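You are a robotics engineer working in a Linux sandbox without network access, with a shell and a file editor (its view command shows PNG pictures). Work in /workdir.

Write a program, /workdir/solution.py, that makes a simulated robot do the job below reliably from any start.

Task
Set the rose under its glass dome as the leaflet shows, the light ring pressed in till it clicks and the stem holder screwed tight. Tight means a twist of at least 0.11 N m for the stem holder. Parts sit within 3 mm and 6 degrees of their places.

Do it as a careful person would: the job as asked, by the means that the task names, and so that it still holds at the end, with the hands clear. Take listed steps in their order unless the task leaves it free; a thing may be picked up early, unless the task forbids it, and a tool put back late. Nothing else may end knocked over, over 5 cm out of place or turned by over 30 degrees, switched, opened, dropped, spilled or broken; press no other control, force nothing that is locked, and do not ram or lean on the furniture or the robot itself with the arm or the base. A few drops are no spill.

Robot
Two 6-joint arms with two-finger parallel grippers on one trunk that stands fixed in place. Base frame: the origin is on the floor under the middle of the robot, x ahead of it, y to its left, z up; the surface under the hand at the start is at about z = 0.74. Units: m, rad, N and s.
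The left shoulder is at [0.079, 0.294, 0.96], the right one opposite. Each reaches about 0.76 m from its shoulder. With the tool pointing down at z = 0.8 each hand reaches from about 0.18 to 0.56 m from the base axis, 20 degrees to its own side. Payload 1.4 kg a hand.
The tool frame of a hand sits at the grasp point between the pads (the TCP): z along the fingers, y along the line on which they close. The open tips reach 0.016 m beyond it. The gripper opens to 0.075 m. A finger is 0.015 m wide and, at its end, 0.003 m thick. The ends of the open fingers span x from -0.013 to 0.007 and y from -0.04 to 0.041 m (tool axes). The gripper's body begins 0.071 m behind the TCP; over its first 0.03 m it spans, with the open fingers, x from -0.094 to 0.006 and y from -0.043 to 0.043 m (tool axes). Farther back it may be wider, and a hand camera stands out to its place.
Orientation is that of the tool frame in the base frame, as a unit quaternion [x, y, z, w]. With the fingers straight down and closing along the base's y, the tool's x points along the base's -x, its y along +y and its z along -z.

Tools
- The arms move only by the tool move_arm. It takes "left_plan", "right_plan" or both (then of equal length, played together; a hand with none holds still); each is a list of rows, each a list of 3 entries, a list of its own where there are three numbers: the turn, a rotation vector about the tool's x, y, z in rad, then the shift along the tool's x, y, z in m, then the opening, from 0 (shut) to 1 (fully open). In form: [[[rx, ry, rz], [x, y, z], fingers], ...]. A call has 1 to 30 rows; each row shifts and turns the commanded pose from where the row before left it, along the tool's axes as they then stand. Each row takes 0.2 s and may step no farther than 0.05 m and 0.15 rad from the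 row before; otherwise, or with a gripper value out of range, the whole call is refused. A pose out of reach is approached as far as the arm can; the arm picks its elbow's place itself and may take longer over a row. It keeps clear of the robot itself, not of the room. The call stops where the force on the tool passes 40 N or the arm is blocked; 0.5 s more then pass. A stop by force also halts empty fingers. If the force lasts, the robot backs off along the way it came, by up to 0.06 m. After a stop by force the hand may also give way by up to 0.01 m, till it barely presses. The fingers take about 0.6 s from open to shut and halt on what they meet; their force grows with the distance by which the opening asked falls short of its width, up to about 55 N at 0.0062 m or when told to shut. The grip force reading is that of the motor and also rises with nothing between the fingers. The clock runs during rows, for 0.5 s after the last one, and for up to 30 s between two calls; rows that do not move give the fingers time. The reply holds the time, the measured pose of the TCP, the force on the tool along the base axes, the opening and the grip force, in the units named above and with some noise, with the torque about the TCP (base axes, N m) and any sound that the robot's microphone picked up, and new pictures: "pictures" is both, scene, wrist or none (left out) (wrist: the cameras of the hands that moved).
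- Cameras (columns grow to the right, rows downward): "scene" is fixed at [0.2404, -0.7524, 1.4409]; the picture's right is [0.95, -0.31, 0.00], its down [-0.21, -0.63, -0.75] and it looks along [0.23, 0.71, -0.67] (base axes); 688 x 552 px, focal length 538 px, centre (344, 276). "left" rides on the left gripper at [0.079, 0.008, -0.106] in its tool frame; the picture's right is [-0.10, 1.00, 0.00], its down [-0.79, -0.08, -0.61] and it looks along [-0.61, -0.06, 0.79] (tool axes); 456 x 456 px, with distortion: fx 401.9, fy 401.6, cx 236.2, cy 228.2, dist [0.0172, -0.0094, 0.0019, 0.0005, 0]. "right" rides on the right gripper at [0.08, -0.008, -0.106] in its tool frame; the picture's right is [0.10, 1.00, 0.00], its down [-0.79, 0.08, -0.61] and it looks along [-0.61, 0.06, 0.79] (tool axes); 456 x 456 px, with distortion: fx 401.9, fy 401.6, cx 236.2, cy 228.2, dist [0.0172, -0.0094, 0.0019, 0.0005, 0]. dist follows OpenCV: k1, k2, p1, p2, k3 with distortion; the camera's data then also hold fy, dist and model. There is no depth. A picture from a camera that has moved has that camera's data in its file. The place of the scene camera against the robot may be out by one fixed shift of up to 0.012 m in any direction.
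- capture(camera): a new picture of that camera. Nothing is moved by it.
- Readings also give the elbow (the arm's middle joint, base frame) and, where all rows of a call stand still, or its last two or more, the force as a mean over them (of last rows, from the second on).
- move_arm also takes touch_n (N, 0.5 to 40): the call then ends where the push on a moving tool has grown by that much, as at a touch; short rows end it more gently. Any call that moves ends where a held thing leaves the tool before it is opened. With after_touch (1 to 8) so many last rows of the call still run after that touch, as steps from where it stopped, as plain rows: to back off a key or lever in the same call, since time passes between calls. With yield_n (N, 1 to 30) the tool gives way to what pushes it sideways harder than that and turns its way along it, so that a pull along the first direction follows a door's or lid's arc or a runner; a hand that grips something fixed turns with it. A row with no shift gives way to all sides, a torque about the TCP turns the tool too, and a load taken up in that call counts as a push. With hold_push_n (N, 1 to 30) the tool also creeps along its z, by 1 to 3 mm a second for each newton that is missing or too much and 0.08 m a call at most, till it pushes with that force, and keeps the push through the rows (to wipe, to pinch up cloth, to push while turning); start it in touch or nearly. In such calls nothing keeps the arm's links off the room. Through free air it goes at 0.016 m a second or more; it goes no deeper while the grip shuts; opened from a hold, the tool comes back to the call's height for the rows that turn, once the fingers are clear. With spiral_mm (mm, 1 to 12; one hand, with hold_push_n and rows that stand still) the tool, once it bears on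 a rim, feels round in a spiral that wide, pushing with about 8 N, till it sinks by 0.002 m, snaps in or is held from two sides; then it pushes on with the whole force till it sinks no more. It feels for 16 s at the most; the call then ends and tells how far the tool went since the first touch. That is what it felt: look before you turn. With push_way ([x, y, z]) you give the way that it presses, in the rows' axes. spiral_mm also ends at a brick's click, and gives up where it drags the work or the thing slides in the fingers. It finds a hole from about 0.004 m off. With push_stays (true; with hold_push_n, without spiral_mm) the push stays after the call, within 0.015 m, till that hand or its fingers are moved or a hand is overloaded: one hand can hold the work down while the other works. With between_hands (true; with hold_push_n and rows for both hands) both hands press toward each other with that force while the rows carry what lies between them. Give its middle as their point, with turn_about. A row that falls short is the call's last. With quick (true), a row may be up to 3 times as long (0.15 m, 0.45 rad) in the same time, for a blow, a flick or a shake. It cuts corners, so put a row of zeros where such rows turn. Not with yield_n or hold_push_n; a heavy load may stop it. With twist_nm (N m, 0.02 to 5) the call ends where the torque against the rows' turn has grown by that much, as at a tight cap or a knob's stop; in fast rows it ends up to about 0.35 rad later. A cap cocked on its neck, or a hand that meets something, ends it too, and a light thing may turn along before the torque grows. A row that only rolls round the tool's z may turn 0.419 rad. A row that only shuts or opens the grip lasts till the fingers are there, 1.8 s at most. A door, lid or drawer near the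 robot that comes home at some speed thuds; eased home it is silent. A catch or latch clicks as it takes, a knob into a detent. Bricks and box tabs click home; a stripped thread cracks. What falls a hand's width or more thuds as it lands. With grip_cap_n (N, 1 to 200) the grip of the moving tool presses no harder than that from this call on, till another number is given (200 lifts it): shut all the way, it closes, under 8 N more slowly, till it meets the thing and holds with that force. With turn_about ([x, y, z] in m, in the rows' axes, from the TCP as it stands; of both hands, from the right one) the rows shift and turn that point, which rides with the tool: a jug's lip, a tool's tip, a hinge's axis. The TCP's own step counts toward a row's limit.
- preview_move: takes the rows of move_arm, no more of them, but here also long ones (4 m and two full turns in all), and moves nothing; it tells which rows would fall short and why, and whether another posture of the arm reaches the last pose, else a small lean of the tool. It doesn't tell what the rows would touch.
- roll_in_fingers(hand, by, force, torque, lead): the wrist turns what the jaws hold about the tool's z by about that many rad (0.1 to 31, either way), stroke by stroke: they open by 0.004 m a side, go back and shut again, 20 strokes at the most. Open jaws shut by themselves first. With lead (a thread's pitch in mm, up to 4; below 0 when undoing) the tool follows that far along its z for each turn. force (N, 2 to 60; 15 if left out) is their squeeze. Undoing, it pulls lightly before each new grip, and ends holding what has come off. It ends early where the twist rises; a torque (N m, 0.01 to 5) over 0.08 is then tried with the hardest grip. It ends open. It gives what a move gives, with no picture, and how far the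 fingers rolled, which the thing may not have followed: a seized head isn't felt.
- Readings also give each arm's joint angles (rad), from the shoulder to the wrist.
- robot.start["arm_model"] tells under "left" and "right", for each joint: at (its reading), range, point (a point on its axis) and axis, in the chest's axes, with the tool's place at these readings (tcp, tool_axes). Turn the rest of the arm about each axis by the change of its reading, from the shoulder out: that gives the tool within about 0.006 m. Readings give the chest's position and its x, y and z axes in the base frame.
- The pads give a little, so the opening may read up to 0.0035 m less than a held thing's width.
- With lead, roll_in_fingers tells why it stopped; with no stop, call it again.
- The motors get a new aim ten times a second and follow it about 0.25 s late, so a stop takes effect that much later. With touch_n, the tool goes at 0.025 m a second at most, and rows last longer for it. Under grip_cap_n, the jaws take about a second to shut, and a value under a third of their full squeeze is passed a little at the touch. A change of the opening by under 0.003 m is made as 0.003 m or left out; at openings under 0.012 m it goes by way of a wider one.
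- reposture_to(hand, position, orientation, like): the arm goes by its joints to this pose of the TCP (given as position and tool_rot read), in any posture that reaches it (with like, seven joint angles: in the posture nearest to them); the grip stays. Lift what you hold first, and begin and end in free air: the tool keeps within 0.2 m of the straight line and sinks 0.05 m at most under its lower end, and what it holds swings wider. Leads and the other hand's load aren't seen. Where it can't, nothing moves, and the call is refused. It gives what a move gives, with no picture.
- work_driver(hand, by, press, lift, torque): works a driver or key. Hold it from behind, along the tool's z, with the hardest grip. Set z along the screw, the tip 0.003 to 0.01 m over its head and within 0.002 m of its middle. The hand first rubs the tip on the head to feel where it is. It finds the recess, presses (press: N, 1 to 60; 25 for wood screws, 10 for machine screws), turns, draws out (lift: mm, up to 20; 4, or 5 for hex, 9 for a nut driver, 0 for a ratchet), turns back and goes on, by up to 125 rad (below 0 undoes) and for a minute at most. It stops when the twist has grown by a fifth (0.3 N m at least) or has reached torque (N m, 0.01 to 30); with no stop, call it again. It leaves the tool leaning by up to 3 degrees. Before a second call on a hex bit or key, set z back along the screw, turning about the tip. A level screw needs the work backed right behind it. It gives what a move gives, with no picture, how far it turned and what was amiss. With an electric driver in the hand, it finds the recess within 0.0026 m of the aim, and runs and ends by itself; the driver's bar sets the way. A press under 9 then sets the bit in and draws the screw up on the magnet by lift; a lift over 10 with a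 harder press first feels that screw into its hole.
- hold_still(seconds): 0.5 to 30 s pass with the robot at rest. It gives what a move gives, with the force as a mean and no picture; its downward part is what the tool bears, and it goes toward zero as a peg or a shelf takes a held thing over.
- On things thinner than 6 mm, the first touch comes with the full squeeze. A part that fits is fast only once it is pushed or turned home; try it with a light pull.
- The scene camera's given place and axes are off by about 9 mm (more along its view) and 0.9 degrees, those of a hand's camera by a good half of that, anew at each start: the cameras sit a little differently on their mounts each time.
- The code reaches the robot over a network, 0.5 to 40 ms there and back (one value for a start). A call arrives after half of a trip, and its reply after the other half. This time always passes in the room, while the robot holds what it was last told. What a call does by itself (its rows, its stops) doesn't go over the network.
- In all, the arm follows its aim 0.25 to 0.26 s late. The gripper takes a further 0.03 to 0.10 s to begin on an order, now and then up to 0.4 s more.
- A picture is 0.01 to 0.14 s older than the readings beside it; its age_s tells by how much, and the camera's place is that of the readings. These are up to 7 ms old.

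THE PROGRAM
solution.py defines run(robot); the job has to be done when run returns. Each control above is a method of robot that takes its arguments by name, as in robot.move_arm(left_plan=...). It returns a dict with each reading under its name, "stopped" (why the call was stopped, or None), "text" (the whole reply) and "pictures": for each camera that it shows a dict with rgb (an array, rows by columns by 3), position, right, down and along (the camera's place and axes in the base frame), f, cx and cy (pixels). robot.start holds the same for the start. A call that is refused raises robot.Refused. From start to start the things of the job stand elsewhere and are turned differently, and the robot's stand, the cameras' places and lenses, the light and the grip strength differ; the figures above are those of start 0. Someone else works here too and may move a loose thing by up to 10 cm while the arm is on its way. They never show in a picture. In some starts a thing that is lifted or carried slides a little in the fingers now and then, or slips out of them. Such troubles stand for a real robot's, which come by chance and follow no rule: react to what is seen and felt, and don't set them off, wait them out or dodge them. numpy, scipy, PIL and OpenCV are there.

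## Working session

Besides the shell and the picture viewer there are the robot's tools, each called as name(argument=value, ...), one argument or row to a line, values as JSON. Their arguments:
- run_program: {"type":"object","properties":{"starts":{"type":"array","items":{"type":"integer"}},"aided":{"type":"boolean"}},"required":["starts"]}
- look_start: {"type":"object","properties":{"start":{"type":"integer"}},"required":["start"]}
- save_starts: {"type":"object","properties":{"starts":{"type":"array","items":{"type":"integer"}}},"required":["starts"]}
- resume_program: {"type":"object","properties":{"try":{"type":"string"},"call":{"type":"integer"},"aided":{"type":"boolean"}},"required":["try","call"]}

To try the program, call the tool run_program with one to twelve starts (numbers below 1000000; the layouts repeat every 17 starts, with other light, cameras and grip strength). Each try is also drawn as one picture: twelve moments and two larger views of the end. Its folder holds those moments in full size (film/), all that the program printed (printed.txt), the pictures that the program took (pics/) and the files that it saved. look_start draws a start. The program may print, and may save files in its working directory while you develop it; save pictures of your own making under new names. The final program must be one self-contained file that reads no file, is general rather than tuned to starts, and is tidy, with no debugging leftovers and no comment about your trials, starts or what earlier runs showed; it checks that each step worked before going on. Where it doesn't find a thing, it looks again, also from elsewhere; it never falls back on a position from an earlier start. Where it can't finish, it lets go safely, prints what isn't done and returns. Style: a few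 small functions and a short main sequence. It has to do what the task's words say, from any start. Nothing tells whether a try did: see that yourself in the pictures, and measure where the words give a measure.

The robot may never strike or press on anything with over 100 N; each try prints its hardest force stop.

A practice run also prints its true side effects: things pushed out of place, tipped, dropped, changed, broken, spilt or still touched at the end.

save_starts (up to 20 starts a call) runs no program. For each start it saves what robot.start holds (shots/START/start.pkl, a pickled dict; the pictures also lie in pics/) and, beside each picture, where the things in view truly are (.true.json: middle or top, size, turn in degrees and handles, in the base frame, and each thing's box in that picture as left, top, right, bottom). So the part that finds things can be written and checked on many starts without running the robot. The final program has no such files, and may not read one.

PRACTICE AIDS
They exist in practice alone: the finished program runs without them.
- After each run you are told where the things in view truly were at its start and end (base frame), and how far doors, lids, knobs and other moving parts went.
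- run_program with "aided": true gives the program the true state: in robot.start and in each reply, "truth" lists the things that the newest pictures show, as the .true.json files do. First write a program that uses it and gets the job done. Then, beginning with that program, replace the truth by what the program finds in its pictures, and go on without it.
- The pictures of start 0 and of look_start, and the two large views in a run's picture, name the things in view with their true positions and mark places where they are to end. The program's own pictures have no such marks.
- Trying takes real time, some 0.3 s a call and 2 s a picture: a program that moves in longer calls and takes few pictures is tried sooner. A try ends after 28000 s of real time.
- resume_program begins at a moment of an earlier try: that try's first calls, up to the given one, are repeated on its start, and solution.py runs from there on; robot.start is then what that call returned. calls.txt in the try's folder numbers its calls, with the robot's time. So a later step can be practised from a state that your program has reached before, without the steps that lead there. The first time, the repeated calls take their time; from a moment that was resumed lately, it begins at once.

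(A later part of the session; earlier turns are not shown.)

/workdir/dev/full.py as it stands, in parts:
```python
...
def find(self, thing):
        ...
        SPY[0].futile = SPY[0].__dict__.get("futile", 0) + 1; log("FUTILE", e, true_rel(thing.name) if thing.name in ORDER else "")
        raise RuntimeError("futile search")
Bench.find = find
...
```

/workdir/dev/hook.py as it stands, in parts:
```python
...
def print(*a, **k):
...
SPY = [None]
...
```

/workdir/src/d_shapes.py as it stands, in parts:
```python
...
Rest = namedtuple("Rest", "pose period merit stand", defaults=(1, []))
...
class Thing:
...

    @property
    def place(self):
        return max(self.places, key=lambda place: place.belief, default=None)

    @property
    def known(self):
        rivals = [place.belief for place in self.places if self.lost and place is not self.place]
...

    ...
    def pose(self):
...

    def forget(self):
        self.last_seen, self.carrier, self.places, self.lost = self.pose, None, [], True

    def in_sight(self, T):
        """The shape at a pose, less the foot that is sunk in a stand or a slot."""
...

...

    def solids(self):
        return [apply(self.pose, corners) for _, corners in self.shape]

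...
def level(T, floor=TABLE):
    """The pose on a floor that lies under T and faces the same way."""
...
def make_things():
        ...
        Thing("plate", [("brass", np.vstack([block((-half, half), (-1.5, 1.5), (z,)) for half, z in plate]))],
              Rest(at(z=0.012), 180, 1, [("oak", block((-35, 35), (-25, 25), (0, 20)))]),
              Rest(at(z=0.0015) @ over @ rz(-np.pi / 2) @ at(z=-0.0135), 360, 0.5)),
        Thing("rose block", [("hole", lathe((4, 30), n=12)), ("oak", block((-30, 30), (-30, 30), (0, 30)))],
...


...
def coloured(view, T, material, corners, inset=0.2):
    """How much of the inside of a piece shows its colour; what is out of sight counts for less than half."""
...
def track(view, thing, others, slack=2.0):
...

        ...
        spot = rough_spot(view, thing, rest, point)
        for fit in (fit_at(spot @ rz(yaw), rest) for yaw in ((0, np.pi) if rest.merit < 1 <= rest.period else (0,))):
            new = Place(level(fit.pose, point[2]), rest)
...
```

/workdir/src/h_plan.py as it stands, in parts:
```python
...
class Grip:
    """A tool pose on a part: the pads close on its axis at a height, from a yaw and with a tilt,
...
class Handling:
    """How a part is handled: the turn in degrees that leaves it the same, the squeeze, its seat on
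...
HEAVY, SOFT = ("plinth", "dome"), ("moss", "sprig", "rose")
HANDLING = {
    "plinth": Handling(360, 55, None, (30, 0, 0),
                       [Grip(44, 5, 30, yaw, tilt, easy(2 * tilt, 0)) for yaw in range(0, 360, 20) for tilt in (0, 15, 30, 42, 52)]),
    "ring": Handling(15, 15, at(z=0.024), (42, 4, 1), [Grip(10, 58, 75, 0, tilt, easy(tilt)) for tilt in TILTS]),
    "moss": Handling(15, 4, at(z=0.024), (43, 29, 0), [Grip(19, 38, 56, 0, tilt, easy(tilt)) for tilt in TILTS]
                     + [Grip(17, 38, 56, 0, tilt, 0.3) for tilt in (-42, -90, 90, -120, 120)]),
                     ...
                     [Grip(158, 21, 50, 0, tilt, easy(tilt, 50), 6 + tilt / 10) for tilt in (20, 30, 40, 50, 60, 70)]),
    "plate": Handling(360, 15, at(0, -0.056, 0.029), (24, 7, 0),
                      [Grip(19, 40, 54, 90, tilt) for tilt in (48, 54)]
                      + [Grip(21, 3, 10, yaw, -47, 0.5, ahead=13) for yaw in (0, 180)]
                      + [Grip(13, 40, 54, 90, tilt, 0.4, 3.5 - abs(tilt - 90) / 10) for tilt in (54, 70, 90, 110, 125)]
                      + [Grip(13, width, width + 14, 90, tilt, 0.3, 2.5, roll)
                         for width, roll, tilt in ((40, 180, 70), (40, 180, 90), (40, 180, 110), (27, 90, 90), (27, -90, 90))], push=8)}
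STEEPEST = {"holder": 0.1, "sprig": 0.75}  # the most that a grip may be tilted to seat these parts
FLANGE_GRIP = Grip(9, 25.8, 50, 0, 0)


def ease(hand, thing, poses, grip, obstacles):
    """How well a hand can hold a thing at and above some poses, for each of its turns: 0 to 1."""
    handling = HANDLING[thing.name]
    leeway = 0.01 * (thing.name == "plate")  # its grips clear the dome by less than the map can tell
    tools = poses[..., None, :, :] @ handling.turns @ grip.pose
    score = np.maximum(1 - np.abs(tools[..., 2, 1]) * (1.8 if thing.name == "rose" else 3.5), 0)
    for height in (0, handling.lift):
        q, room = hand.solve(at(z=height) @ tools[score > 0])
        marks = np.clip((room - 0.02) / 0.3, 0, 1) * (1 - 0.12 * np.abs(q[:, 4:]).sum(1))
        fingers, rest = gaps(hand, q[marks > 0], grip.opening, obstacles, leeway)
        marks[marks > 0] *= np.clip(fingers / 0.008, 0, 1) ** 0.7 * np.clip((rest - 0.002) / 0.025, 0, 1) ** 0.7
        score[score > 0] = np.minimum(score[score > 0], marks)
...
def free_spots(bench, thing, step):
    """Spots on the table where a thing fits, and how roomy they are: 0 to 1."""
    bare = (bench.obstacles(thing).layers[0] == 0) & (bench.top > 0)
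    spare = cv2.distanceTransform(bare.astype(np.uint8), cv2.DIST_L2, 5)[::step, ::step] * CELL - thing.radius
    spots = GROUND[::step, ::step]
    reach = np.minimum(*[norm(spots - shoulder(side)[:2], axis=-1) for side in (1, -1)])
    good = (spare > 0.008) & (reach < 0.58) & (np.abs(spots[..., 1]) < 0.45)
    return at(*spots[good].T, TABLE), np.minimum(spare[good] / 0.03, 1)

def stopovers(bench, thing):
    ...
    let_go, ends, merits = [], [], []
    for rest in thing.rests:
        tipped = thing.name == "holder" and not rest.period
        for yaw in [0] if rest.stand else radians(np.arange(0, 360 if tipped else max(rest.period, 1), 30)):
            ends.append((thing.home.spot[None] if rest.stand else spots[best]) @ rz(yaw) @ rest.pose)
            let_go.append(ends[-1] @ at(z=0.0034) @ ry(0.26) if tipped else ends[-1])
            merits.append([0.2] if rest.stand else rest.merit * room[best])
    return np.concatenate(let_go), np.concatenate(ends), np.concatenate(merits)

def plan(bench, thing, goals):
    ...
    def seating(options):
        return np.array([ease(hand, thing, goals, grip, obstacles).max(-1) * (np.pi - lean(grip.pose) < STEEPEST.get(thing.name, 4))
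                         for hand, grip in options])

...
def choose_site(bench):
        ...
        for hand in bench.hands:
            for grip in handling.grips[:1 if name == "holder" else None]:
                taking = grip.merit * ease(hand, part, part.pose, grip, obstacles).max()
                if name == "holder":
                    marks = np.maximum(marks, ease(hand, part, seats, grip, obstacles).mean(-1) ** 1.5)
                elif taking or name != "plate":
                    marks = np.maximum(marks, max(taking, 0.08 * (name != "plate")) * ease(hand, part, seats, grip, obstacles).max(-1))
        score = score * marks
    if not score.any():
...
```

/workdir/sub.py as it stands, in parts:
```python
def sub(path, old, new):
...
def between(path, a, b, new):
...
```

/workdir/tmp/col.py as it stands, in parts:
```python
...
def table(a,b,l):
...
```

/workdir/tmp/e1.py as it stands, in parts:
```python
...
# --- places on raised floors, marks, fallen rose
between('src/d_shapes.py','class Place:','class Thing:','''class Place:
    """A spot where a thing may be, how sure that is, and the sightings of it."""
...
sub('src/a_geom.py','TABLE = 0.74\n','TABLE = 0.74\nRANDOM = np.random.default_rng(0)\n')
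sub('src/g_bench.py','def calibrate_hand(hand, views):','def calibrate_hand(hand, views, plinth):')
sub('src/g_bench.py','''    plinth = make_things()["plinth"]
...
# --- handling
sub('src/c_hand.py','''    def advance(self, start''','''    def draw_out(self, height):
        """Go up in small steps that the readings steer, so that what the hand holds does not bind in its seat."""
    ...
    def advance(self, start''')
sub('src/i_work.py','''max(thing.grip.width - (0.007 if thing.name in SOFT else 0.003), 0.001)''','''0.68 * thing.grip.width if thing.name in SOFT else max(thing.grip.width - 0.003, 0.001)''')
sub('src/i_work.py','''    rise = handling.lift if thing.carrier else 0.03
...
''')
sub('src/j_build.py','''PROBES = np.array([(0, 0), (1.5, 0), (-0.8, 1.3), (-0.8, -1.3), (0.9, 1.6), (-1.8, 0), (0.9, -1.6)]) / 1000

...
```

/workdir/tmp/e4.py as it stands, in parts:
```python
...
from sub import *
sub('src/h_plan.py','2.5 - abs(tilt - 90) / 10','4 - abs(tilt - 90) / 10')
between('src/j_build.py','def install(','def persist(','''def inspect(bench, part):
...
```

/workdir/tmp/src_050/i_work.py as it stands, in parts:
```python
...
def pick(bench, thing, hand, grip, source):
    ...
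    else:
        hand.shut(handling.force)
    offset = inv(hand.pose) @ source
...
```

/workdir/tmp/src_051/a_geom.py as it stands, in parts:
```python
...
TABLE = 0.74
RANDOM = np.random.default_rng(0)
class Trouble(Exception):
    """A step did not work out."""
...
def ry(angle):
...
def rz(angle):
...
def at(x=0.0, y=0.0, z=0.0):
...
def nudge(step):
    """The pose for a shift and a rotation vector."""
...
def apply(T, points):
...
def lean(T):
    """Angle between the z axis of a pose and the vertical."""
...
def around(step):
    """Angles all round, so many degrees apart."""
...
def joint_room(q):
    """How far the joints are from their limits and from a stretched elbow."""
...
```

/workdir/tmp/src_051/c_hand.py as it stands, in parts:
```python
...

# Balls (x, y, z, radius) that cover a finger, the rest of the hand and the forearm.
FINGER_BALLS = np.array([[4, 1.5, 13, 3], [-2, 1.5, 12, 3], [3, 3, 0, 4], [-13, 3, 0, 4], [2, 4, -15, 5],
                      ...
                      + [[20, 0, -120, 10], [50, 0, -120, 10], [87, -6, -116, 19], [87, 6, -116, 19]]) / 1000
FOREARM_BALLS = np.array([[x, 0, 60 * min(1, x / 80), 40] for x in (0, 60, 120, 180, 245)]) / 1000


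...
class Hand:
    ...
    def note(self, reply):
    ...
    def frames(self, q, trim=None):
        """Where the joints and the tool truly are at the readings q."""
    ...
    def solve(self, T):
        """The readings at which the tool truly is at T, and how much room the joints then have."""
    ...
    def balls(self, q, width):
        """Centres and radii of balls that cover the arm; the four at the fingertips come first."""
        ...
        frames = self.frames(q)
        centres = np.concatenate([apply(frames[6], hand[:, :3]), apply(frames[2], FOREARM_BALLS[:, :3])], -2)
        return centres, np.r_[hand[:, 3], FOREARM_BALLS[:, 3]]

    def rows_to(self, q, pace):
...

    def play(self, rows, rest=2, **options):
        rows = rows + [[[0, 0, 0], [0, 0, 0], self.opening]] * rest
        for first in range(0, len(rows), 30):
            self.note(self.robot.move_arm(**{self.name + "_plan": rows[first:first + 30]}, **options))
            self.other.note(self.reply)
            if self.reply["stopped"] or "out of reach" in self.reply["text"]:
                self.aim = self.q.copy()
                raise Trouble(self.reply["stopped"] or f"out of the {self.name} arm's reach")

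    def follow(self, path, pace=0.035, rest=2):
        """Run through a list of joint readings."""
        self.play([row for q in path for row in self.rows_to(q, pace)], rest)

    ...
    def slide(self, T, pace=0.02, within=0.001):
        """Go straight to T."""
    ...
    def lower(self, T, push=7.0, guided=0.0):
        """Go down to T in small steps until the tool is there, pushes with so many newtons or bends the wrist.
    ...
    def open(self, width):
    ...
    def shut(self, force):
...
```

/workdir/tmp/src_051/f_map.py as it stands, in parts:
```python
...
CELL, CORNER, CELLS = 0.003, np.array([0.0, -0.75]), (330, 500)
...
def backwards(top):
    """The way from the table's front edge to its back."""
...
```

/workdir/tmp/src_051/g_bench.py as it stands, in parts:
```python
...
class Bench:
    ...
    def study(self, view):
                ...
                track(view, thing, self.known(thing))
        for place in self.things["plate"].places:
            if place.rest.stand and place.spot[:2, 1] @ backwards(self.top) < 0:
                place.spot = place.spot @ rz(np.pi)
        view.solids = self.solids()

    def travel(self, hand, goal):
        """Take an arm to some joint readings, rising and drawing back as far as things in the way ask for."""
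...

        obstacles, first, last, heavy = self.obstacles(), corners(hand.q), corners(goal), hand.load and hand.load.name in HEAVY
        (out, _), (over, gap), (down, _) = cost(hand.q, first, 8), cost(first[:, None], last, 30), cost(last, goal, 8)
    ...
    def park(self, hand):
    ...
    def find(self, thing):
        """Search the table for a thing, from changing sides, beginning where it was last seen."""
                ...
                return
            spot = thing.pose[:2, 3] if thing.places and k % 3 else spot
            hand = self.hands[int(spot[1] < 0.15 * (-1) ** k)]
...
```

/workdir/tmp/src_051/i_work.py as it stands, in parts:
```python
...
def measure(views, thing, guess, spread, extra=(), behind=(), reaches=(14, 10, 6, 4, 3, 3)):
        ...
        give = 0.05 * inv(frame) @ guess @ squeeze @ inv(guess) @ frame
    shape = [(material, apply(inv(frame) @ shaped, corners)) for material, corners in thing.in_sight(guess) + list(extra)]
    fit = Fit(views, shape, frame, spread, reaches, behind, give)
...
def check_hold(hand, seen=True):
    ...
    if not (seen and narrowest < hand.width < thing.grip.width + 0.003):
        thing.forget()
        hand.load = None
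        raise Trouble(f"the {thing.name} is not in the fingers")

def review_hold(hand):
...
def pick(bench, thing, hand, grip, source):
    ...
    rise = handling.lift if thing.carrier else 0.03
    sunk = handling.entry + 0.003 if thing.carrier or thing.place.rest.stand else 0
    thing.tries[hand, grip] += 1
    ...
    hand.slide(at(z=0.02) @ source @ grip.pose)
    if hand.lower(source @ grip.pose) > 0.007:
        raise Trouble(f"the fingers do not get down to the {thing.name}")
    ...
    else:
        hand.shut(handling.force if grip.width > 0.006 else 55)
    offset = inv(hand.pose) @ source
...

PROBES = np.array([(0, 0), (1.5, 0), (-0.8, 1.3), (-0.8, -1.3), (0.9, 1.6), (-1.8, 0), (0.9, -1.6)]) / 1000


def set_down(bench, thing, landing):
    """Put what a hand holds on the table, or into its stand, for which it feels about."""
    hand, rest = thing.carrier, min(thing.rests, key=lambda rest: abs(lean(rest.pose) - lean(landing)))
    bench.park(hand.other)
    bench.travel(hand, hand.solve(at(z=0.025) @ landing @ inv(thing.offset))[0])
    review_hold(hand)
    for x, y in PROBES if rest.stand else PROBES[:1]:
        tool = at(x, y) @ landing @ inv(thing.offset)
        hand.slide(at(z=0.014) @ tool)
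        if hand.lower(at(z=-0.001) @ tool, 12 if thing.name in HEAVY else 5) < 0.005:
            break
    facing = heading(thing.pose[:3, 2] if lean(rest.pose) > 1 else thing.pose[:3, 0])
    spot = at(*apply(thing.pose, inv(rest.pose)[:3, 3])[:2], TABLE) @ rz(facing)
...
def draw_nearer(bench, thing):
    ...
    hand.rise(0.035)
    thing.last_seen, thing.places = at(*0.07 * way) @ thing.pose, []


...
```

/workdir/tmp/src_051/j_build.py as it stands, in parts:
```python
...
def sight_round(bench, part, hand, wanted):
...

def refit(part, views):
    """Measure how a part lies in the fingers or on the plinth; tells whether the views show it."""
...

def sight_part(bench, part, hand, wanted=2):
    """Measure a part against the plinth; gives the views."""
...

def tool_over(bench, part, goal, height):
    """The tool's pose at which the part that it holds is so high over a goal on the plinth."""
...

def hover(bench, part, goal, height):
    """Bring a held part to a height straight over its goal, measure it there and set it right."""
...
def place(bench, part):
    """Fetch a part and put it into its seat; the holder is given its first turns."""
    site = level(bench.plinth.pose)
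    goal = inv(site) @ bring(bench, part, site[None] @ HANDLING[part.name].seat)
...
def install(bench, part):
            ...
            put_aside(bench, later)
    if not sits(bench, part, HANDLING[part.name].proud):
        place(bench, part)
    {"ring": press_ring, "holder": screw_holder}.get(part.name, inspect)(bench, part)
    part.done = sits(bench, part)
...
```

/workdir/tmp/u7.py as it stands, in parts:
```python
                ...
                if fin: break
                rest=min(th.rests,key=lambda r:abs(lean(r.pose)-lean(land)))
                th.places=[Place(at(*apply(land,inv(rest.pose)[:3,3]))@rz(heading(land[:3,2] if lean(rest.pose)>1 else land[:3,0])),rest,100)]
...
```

```bash
cd /workdir && ./r 051_start67 690 1180 140 | grep "sprig\|AGAIN\|SAT" | grep -v "part:" | head -30; echo; ./r 051_start60 1040 1270 140 | grep -v "plinth:\|part:\|line" | head -50; python - <<'EOF'
import pickle,glob
for run,name in (('051_start53','copper boiler'),('051_start64','copper boiler'),('051_start55','rose block'),('051_start67','rose block')):
    last=None
    for f in sorted(glob.glob(f'/workdir/runs/{run}/v*.pkl')):
        o=pickle.load(open(f,'rb')); t=o['truth'].get(name,{}).get('centre')
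        if t!=last: print(run,f[-8:-4],o['name'],t); last=t
EOF
```

```text
703  SAT holder -0.6 0.2 -3.1 -0 -0.1 0.1 True T:0-0 y83 t0 z48-82
706  plan sprig right 67 25.0 0.45 -0.09 True
711  v711 r sprig: -4.5 -6.8 3.5 -0 0.1 -0.6 n=205 s=0.90 w=0.97
732  grip sprig w 19.8 F 1.1 off -0.7 -0 -2.5 -0.1 0.7 -0.2
735  v735 r sprig in hand: -0.6 -0.7 0.4 -1.4 -0.9 -1.9 n=125 s=0.83 w=0.75
735  plan sprig right 67 25.0 0.45 -0.09 True
736  FORCED sprig -94.5 -193.8 41.6
738  AGAIN forced drop sprig
740  plan sprig right 67 25.0 0.45 -0.09 True
743  v743 r sprig in hand: 0 0 0 0 0 0 n=0 s=0.00 w=0.76
743  AGAIN the sprig is not in the fingers
776  plan sprig right 66 15.0 0.45 -0.09 True
782  v782 r sprig: -3.2 0.9 2.9 0.1 0.1 0.3 n=207 s=0.93 w=1.00
808  grip sprig w 19.8 F 1.8 off 2.9 -0 -0.6 -0.2 0.5 -0.2
811  v811 r sprig in hand: -0 -0 1 -1.4 -0.4 -0.4 n=154 s=0.85 w=0.79
811  plan sprig right 66 15.0 0.45 -0.09 True
814  v814 r sprig in hand: -0.2 -0.1 0.1 -0.1 0.1 -0.1 n=151 s=0.83 w=0.80
850  v850 r sprig in hand: 1.2 0.5 -0.9 -11.4 13.9 -0.2 n=99 s=0.71 w=0.83
876  SAT sprig -1.5 -0.1 -0.8 -0 0.1 -4 True T:0-0 y355 t0 z59-74
876  frozen sprig
983  sprig again -0.9 -0 58.4 -0 0.1 -4 True T:0-0 y355 t0 z59-74
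995  sprig again -1.1 -0.7 58.5 -0 0.1 -3.5 True T:0-0 y355 t0 z59-74
995  SAT rose 0.2 0.2 -0.1 1.9 2.2 134.3 True T:22 y211 t4 z60-149
1141  sprig again -0.7 -0.5 58.6 -0 0.1 -5.2 True T:0-0 y355 t0 z59-74
1141  SAT dome -0.6 -0.4 -0.3 0 -0 150 True T:0-0 y332 t0 z21-186
1174  AGAIN forced drop plate

1043  sprig again 0.3 -0.7 58.6 -0 0 -3 True T:00 y358 t0 z59-74
1043  SAT rose 0 -0 -0.5 2.8 2.1 103.5 True T:31 y219 t4 z60-149
1043  frozen rose
1048  plan dome right 3 50.0 0.43 0.08 True
1055  v1055 r dome: 0.5 4.2 -3 0 -0 -0.5 n=131 s=0.82 w=0.48
1071  grip dome w 21.1 F 55.2 off -0.4 0 -0.5 -0.7 -0 -0.1
1072  AGAIN stopped in row 5 right hand: the held thing left the tool
1078  plan dome right 4 60.0 0.43 0.08 True
1085  v1085 r dome: 2 0.4 -3.9 0.1 0.1 1.5 n=135 s=0.85 w=0.46
1098  grip dome w 21.5 F 55.2 off -0.4 0 -0.4 -0 -0.1 0.2
1102  plan dome right 4 60.0 0.43 0.08 True
1106  v1106 r dome in hand: 6.7 11.3 0.5 3 -1.6 0.2 n=88 s=0.58 w=0.46
1156  miss -14.2 -1.5 65 -1.9 3.9 -0.3 T:1-9 y86 t4 z81-256
1188  miss -0.4 -1.2 17.8 -0.6 -0.6 -0 T:1-2 y86 t1 z37-204
1215  down 1.8 -0.5 0.3 0.1 0.4 -0.2 -2.8 -3.4 4.2 T:-01 y86 t1 z21-187
1225  sprig again 0.3 -0.5 58.7 -0 0 -2.9 True T:00 y358 t0 z59-74
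1225  rose again -0.7 0 59.3 3.5 3.3 98.5 True T:31 y219 t4 z60-149
1225  SAT dome -0.2 0.8 -0.9 -0 0 105 True T:-11 y86 t0 z21-186
1225  frozen dome
1225  plan plate right 1 54.0 0.38 0.04 True
1233  v1233 r plate: -7 0.8 -1.4 0.1 0.1 5.8 n=74 s=0.32 w=0.68
1233  AGAIN the plate is not where it was seen
1235  plan plate right 0 48.0 0.38 0.04 True
1241  v1241 r plate: -0.2 0.6 -2 -0.1 0.2 0.2 n=201 s=0.86 w=0.71
1255  grip plate w 39.3 F 13.2 off 1.7 0 0.1 -0 0.4 -0.1
1261  plan plate right 0 48.0 0.38 0.04 True
1264  FORCED plate 2.2 -59.2 56.9
1266  AGAIN forced drop plate
051_start53 0003 left [0.34, -0.545, 0.786]
051_start53 1140 right [0.334, -0.556, 0.786]
051_start53 1160 right [0.334, -0.558, 0.786]
051_start53 1182 right [0.335, -0.562, 0.786]
051_start53 1275 right [0.334, -0.572, 0.786]
051_start64 0044 right [0.34, -0.545, 0.786]
051_start64 1168 right [0.343, -0.547, 0.786]
051_start55 0003 left [0.35, -0.095, 0.755]
051_start55 1288 left [0.353, -0.096, 0.755]
051_start55 1321 left [0.358, -0.098, 0.755]
051_start55 1348 left [0.367, -0.102, 0.755]
051_start55 1374 left [0.377, -0.109, 0.755]
051_start55 1398 left [0.387, -0.115, 0.755]
051_start55 1417 left [0.388, -0.116, 0.755]
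051_start67 0003 left [0.4, -0.245, 0.755]
051_start67 1179 right [0.4, -0.246, 0.755]
051_start67 1215 left [0.401, -0.247, 0.755]
```

```bash
cd /workdir && cat > tmp/e2.py <<'EOF'
import sys; sys.path.insert(0,'/workdir')
from sub import *
# --- hand: upper arm, sync guard
sub('src/c_hand.py','''# Balls (x, y, z, radius) that cover a finger, the rest of the hand and the forearm.''','''# Balls (x, y, z, radius) that cover a finger, the rest of the hand, and the arm in the frames of its joints.''')
sub('src/c_hand.py','''FOREARM_BALLS = np.array([[x, 0, 60 * min(1, x / 80), 40] for x in (0, 60, 120, 180, 245)]) / 1000
''','''ARM_BALLS = {2: np.array([[x, 0, 60 * min(1, x / 80), 40] for x in (0, 60, 120, 180, 245)]) / 1000,
             1: np.array([[0, 0, 200, 55]]) / 1000}
''')
sub('src/c_hand.py','''        centres = np.concatenate([apply(frames[6], hand[:, :3]), apply(frames[2], FOREARM_BALLS[:, :3])], -2)
        return centres, np.r_[hand[:, 3], FOREARM_BALLS[:, 3]]
''','''        groups = {6: hand, **ARM_BALLS}
        return (np.concatenate([apply(frames[joint], balls[:, :3]) for joint, balls in groups.items()], -2),
                np.concatenate([balls[:, 3] for balls in groups.values()]))
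''')
between('src/c_hand.py','    def play(','    def follow(','''    def play(self, rows, rest=2, **options):
        """Run some rows and then some that stand still, and make sure that the arm has followed them."""
        rows = rows + [[[0, 0, 0], [0, 0, 0], self.opening]] * rest
        for first in range(0, len(rows), 30):
            self.note(self.robot.move_arm(**{self.name + "_plan": rows[first:first + 30]}, **options))
            self.other.note(self.reply)
            behind = norm((self.frames(self.aim)[6] - self.pose)[:3, 3]) if first + 30 >= len(rows) else 0
            if self.reply["stopped"] or "out of reach" in self.reply["text"] or behind > 0.035:
                self.aim = self.q.copy()
                raise Trouble(self.reply["stopped"] or f"the {self.name} arm fell short")

''')
# --- the plate can stand on its edge
between('src/d_shapes.py','    def in_sight(','    def solids(','''    def in_sight(self, sunk):
        """The shape, less the foot if that is sunk in a stand or a slot."""
        foot = 0.008 if sunk and self.rests[0].stand else 0
        return [(material, np.maximum(corners, (-1, -1, foot))) for material, corners in self.shape]

    def lying(self, rest):
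        """The shape as it rests on the table."""
        return [(material, apply(rest.pose, corners)) for material, corners in self.in_sight(rest.stand)] + rest.stand

''')
sub('src/d_shapes.py','''    def forget(self):''','''    @property
    def seated(self):
        """Whether it is on the plinth or in its stand."""
        return isinstance(self.carrier, Thing) or bool(self.places and self.place.rest.stand)

    def forget(self):''')
sub('src/d_shapes.py','''(0, 20)))]),
              Rest(at(z=0.0015) @ over @ rz(-np.pi / 2) @ at(z=-0.0135), 360, 0.5)),''','''(0, 20)))]),
              Rest(upright, 180, 0.9), Rest(at(z=0.0015) @ over @ rz(-np.pi / 2) @ at(z=-0.0135), 360, 0.3)),''')
sub('src/d_shapes.py','if rest.merit < 1 <= rest.period else','if rest.merit < 1 and rest.period == 360 else')
sub('src/i_work.py','thing.in_sight(guess)','thing.in_sight(thing.seated)')
sub('src/i_work.py','if thing.carrier or thing.place.rest.stand else 0','if thing.seated else 0')
sub('src/i_work.py','hand.shut(handling.force if grip.width > 0.006 else 55)','hand.shut(handling.force)')
sub('src/i_work.py','grip.pose) > 0.007:','grip.pose) > 0.009:')
between('src/i_work.py','PROBES =','    facing = heading','''def set_down(bench, thing, landing):
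    """Put what a hand holds on the table."""
    hand = thing.carrier
    bench.park(hand.other)
    bench.travel(hand, hand.solve(at(z=0.025) @ landing @ inv(thing.offset))[0])
    review_hold(hand)
    hand.slide(at(z=0.012) @ landing @ inv(thing.offset))
    hand.lower(at(z=-0.001) @ landing @ inv(thing.offset), 12 if thing.name in HEAVY else 5 if thing.name != "plate" else 3)
    rest = min((rest for rest in thing.rests if not rest.stand), key=lambda rest: abs(lean(rest.pose) - lean(landing)))
''')
sub('src/i_work.py',', 12 if thing.name in HEAVY else 5 if thing.name != "plate" else 3)',', 12 if thing.name in HEAVY else 5)')
sub('src/i_work.py','''    thing.last_seen, thing.places = at(*0.07 * way) @ thing.pose, []
''','''    thing.forget()
    thing.last_seen = at(*0.07 * way) @ thing.pose
''')
sub('src/j_build.py','''def hover(''','''PROBES = np.array([(0, 0), (1.5, 0), (-0.8, 1.3), (-0.8, -1.3), (0.9, 1.6), (-1.8, 0), (0.9, -1.6)]) / 1000


def hover(''')
sub('src/g_bench.py','''        for place in self.things["plate"].places:
            if place.rest.stand and place.spot[:2, 1] @ backwards(self.top) < 0:
                place.spot = place.spot @ rz(np.pi)
''','''        plate = self.things["plate"]
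        for place in plate.places:
            unsure = place.rest.stand or plate.lost and lean(place.rest.pose) < 1
            if unsure and place.spot[:2, 1] @ backwards(self.top) < 0:
                place.spot = place.spot @ rz(np.pi)
''')
sub('src/g_bench.py','''        obstacles, first, last, heavy =''','''        if joint_room(goal) < -0.02:
            raise Trouble(f"out of the {hand.name} arm's reach")
        obstacles, first, last, heavy =''')
sub('src/g_bench.py','''            spot = thing.pose[:2, 3] if thing.places''','''            thing.lost = thing.lost or thing.grip is not None
            spot = thing.pose[:2, 3] if thing.places''')
# --- planner
between('src/h_plan.py','    "plate": Handling(','FLANGE_GRIP','''    "plate": Handling(360, 15, at(0, -0.056, 0.029), (24, 7, 0),
                      [Grip(19, 40, 54, 90, tilt, 1 if tilt > 45 else 0.8) for tilt in (48, 54, 30, 15, 0)]
                      + [Grip(13, 40, 54, 90, tilt, 0.4, 3.5 - abs(tilt - 90) / 10) for tilt in (54, 70, 90, 110, 125)]
                      + [Grip(13, 40, 54, 90, tilt, 0.3, 2.5, 180) for tilt in (70, 90, 110)]
                      + [Grip(13, 27, 41, 90, 90, 0.3, 2.5, roll) for roll in (-90, 90)], push=8)}
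''')
sub('src/h_plan.py','''def ease(hand,''','''def seats_with(thing, grip):
    """Whether a part can be put in its seat with a grip: the holder is turned, and the plate passes the dome."""
    least, most = {"holder": (-1, 5), "sprig": (-1, 43), "plate": (45, 75)}.get(thing.name, (-1, 180))
    return least < 180 - np.degrees(lean(grip.pose)) < most


def ease(hand,''')
sub('src/h_plan.py','''    leeway = 0.01 * (thing.name == "plate")  # its grips clear the dome by less than the map can tell
    tools = poses[..., None, :, :] @ handling.turns @ grip.pose
    score = np.maximum(1 - np.abs(tools[..., 2, 1]) * (1.8 if thing.name == "rose" else 3.5), 0)
''','''    beside_dome = thing.name == "plate" and poses[..., 2, 3].min() > TABLE + 0.022  # closer than the map can tell
    askew = thing.name == "rose" or isinstance(thing.carrier, Thing)
    tools = poses[..., None, :, :] @ handling.turns @ grip.pose
    score = np.maximum(1 - np.abs(tools[..., 2, 1]) * (1.8 if askew else 3.5), 0)
''')
sub('src/h_plan.py','obstacles, leeway)\n        marks[marks','obstacles, 0.01 * beside_dome)\n        marks[marks')
sub('src/h_plan.py','''    """Spots on the table where a thing fits, and how roomy they are: 0 to 1."""
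    bare = (bench.obstacles(thing).layers[0] == 0) & (bench.top > 0)
    spare = cv2.distanceTransform(bare.astype(np.uint8), cv2.DIST_L2, 5)[::step, ::step] * CELL - thing.radius
''','''    """Spots on the table where a thing fits, and how roomy and far from the edges they are: 0 to 1."""
    def depth(region):
        return cv2.distanceTransform(region.astype(np.uint8), cv2.DIST_L2, 5)[::step, ::step] * CELL

    spare = depth((bench.obstacles(thing).layers[0] == 0) & (bench.top > 0)) - thing.radius
''')
sub('src/h_plan.py','np.minimum(spare[good] / 0.03, 1)','np.minimum(spare[good] / 0.03, 1) * np.minimum(depth(bench.top)[good] / 0.16, 1)')
sub('src/h_plan.py','''    for rest in thing.rests:
        tipped = thing.name == "holder" and not rest.period
        for yaw in [0] if rest.stand else radians(np.arange(0, 360 if tipped else max(rest.period, 1), 30)):
            ends.append((thing.home.spot[None] if rest.stand else spots[best]) @ rz(yaw) @ rest.pose)
            let_go.append(ends[-1] @ at(z=0.0034) @ ry(0.26) if tipped else ends[-1])
            merits.append([0.2] if rest.stand else rest.merit * room[best])
''','''    for rest in (rest for rest in thing.rests if rest.merit and not rest.stand):
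        tipped = thing.name == "holder" and not rest.period
        for yaw in around(30)[:12 if tipped or rest.period else 1]:
            ends.append(spots[best] @ rz(yaw) @ rest.pose)
            let_go.append(ends[-1] @ at(z=0.0034) @ ry(0.26) if tipped else ends[-1])
            merits.append(rest.merit * room[best])
''')
sub('src/h_plan.py','''        return np.array([ease(hand, thing, goals, grip, obstacles).max(-1) * (np.pi - lean(grip.pose) < STEEPEST.get(thing.name, 4))
                         for hand, grip in options])''','''        return np.array([ease(hand, thing, goals, grip, obstacles).max(-1) * seats_with(thing, grip) for hand, grip in options])''')
sub('src/h_plan.py','''            for grip in handling.grips[:1 if name == "holder" else None]:
                taking = grip.merit * ease(hand, part, part.pose, grip, obstacles).max()
                if name == "holder":
                    marks = np.maximum(marks, ease(hand, part, seats, grip, obstacles).mean(-1) ** 1.5)
                elif taking or name != "plate":
                    marks = np.maximum(marks, max(taking, 0.08 * (name != "plate")) * ease(hand, part, seats, grip, obstacles).max(-1))
''','''            for grip in (grip for grip in handling.grips if seats_with(part, grip)):
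                taking = max(grip.merit * ease(hand, part, part.pose, grip, obstacles).max(), 0.08 * grip.merit)
                seating = ease(hand, part, seats, grip, obstacles)
                marks = np.maximum(marks, seating.mean(-1) ** 1.5 if name == "holder" else taking * seating.max(-1))
''')
sub('src/j_build.py','site = level(bench.plinth.pose)','site = level(bench.plinth.pose, bench.plinth.pose[2, 3])')
# --- parts that lie anyhow on the plinth
between('src/j_build.py','def refit(','def sight_part(','''def strays(part, views):
    """Poses to which a part may have gone: swung in the fingers, or anyhow on the plinth where its colours are."""
    if isinstance(part.carrier, Hand):
        return part.carrier.pose @ ry(radians([-30, -20, -10, 10, 20, 30])) @ part.offset
    steps = RANDOM.normal(size=(6000, 6)) * RANDOM.uniform(0.1, 1, (6000, 1)) * (0.03, 0.03, 0.015, 0.6, 0.6, 1)
    poses = part.pose @ [nudge(step) for step in steps]
    colour = sum(coloured(view, poses, *piece) for view in views for piece in part.shape if piece[0] != "glass")
    return poses[np.argsort(-colour)[:40]]


def refit(part, views, share=0.0):
    """Measure how a part lies in the fingers or on the plinth; tells whether the views show it, and that share of it."""
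    def best(guesses, spread):
        return max((measure(views, part, guess, spread) for guess in guesses), key=lambda fit: fit.count * fit.share)

    tilt = 2 if isinstance(part.carrier, Hand) or part.name == "rose" else 0.05
    fit = best([at(*depth * views[0].pose[:3, 2]) @ part.pose for depth in (0, -0.005, 0.005)],
               (3, 3, 3, tilt, tilt, 8 if part.name in SOFT else 0.4))
    if fit.share < max(share, 0.45):
        astray = best(strays(part, views), (6, 6, 6, 10, 10, 15))
        fit = astray if astray.count * astray.share > (1 if share else 2) * fit.count * fit.share else fit
    for view in views: note(part.name + " part", view, fit, part.pose)
    shown = fit.count >= 25 and fit.count * fit.share >= 12 and fit.share > share
    if shown:
        part.offset = inv(part.carrier.pose) @ fit.pose
    return shown


''')
sub('src/j_build.py','''def tool_over(''','''def seek(bench, part):
    """Find a part on the table or, if it is not there, on the plinth."""
    try:
        bench.find(part)
    except Trouble:
        hand, seat = bench.hands[int(bench.plinth.pose[1, 3] > 0)], HANDLING[part.name].seat
        part.places, part.last_seen, part.fitter = [], bench.plinth.pose @ seat, None
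        bench.park(hand)
        views = sight_round(bench, part, hand, 3)
        part.carrier, part.offset = bench.plinth, seat
        if not refit(part, views, 0.5):
            part.forget()
            raise


def tool_over(''')
sub('src/j_build.py','''    if not sits(bench, part, HANDLING[part.name].proud):
        place(bench, part)
''','''    seek(bench, part)
    if not (part.fitter and sits(bench, part, HANDLING[part.name].proud)):
        place(bench, part)
''')
sub('dev/full.py','''        raise RuntimeError("futile search")''','''        if SPY[0].futile > 2: raise RuntimeError("futile search")
        raise''')
EOF
python tmp/e2.py && ./build.sh dev/full.py && sed -i 's/rest=min(th.rests,key/rest=min([r for r in th.rests if not r.stand],key/' tmp/q6.py tmp/u7.py && (python tmp/q6.py runs/051_start{53,55,56,58,59,60,61,62}/survey.bench > tmp/o1 2>&1 & python tmp/q6.py runs/051_start{63,64,66,67}/survey.bench runs/050_start{34,35,37,40,48}/survey.bench > tmp/o2 2>&1; wait; cat tmp/o1 tmp/o2)
```

```text
start53 pli:r51(9,9)0.43,0.05 rin:l1(9,6) mos:l3(9,6) hol:l14(9,7)l7(5,4)l0(7,8) spr:r10(9,9) ros:l4(0,6) dom:r3(9,9) pla:r4(8,8)l1(2,6) 18s
start55 pli:l16(8,8)0.45,-0.02 rin:l4(9,5) mos:r2(9,6) hol:l12(8,8)l7(5,4)l0(9,4) spr:l10(9,9) ros:l11(9,9) dom:r3(9,9) pla:r0(2,4) 17s
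start56 pli:r41(8,8)0.43,0.02 rin:l3(8,6) mos:l2(9,6) hol:r9(9,8)r7(5,4)l0(9,8) spr:r66(9,8) ros:r9(8,9) dom:r3(9,9) pla:r1(6,6) 17s
start58 pli:r2(9,8)0.38,0.05 rin:l3(9,6) mos:l2(9,6) hol:r9(9,8)r7(5,4)r0(9,8) spr:l65(9,9) ros:r10(8,9) dom:r3(9,9) pla:r1(4,5) 15s
start59 pli:l80(8,8)0.51,0.18 rin:l1(9,6) mos:l1(8,7) hol:l7(4,5)l0(9,8) spr:l10(8,9) ros:l11(9,9) dom:l5(9,9) pla:r1(7,7) 10s
start60 pli:l0(8,9)0.43,0.08 rin:r4(8,5) mos:r6(5,6) hol:r11(9,9)l6(7,9)l0(7,9) spr:l10(9,9) ros:r10(5,9) dom:r3(9,9) pla:r1(6,7) 16s
start61 pli:l63(9,9)l85(8,9)0.38,0.31 rin:l1(5,6) mos:l2(9,6) hol:l9(8,8)l7(5,4)l0(8,9) spr:l10(9,9) ros:l11(3,7) dom:l3(9,9) pla:r1(7,7) 17s
start62 pli:l85(8,9)0.49,0.20 rin:l1(9,6) mos:l1(9,7) hol:l7(5,5)l0(9,9) spr:l68(8,9) ros:l2(9,9)l5(9,6) dom:l4(9,9) pla:r4(9,9)r1(2,6) 12s
start63 pli:r51(9,9)0.47,-0.05 rin:r2(9,6) mos:l3(9,6) hol:l7(3,5)r0(8,8) spr:r13(9,8) ros:r10(7,9) dom:r3(9,9) pla:r1(7,5) 10s
start64 pli:r50(8,9)0.41,-0.06 rin:l2(9,6) mos:l2(9,7) hol:l7(4,4)r0(8,9) spr:l66(8,9) ros:r10(8,9) dom:r3(9,9) pla:r3(3,8)l1(2,6) 11s
start66 pli:r7(9,9)0.38,0.14 rin:l2(9,6) mos:l1(9,7) hol:l14(9,9)r7(5,4)l0(9,9) spr:l67(8,9) ros:r3(8,8)r11(7,9) dom:r3(9,9) pla:r1(6,6) 18s
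start67 pli:r35(7,9)0.45,-0.09 rin:r2(9,6) mos:r1(9,7) hol:l12(8,8)l6(5,9)r0(8,9) spr:r67(9,9) ros:l12(5,5) dom:r3(9,9) pla:r0(5,3) 19s
start34 pli:l20(8,9)0.47,0.12 rin:l2(9,6) mos:l1(9,7) hol:r7(4,4)l0(8,9) spr:l55(1,2)l2(8,9) ros:r12(5,6) dom:r4(9,9) pla:r1(6,7) 14s
start35 pli:r45(9,8)0.42,-0.09 rin:l2(9,6) mos:r2(9,6) hol:l12(8,9)r6(7,9)r0(9,9) spr:l4(9,8) ros:unknown dom:r3(9,9) pla:r1(6,6) 16s
start37 pli:l30(8,9)0.43,0.09 rin:l1(9,6) mos:l4(9,6) hol:l21(8,8)l7(5,4)l0(9,9) spr:l65(9,8) ros:r10(9,9) dom:r3(9,9) pla:r1(7,5) 15s
start40 pli:l0(9,9)0.41,0.12 rin:l3(9,6) mos:l1(9,7) hol:l9(9,8)l7(4,4)l0(9,9) spr:l66(9,9) ros:l14(9,9)l11(9,8) dom:r3(9,9) pla:r1(3,7) 17s
start48 pli:l0(8,9)0.47,0.09 rin:l1(9,6) mos:l1(9,7) hol:l14(9,7)l7(5,5)l0(9,8) spr:l66(9,9) ros:l8(6,9) dom:r3(9,9) pla:r1(5,6) 15s
```

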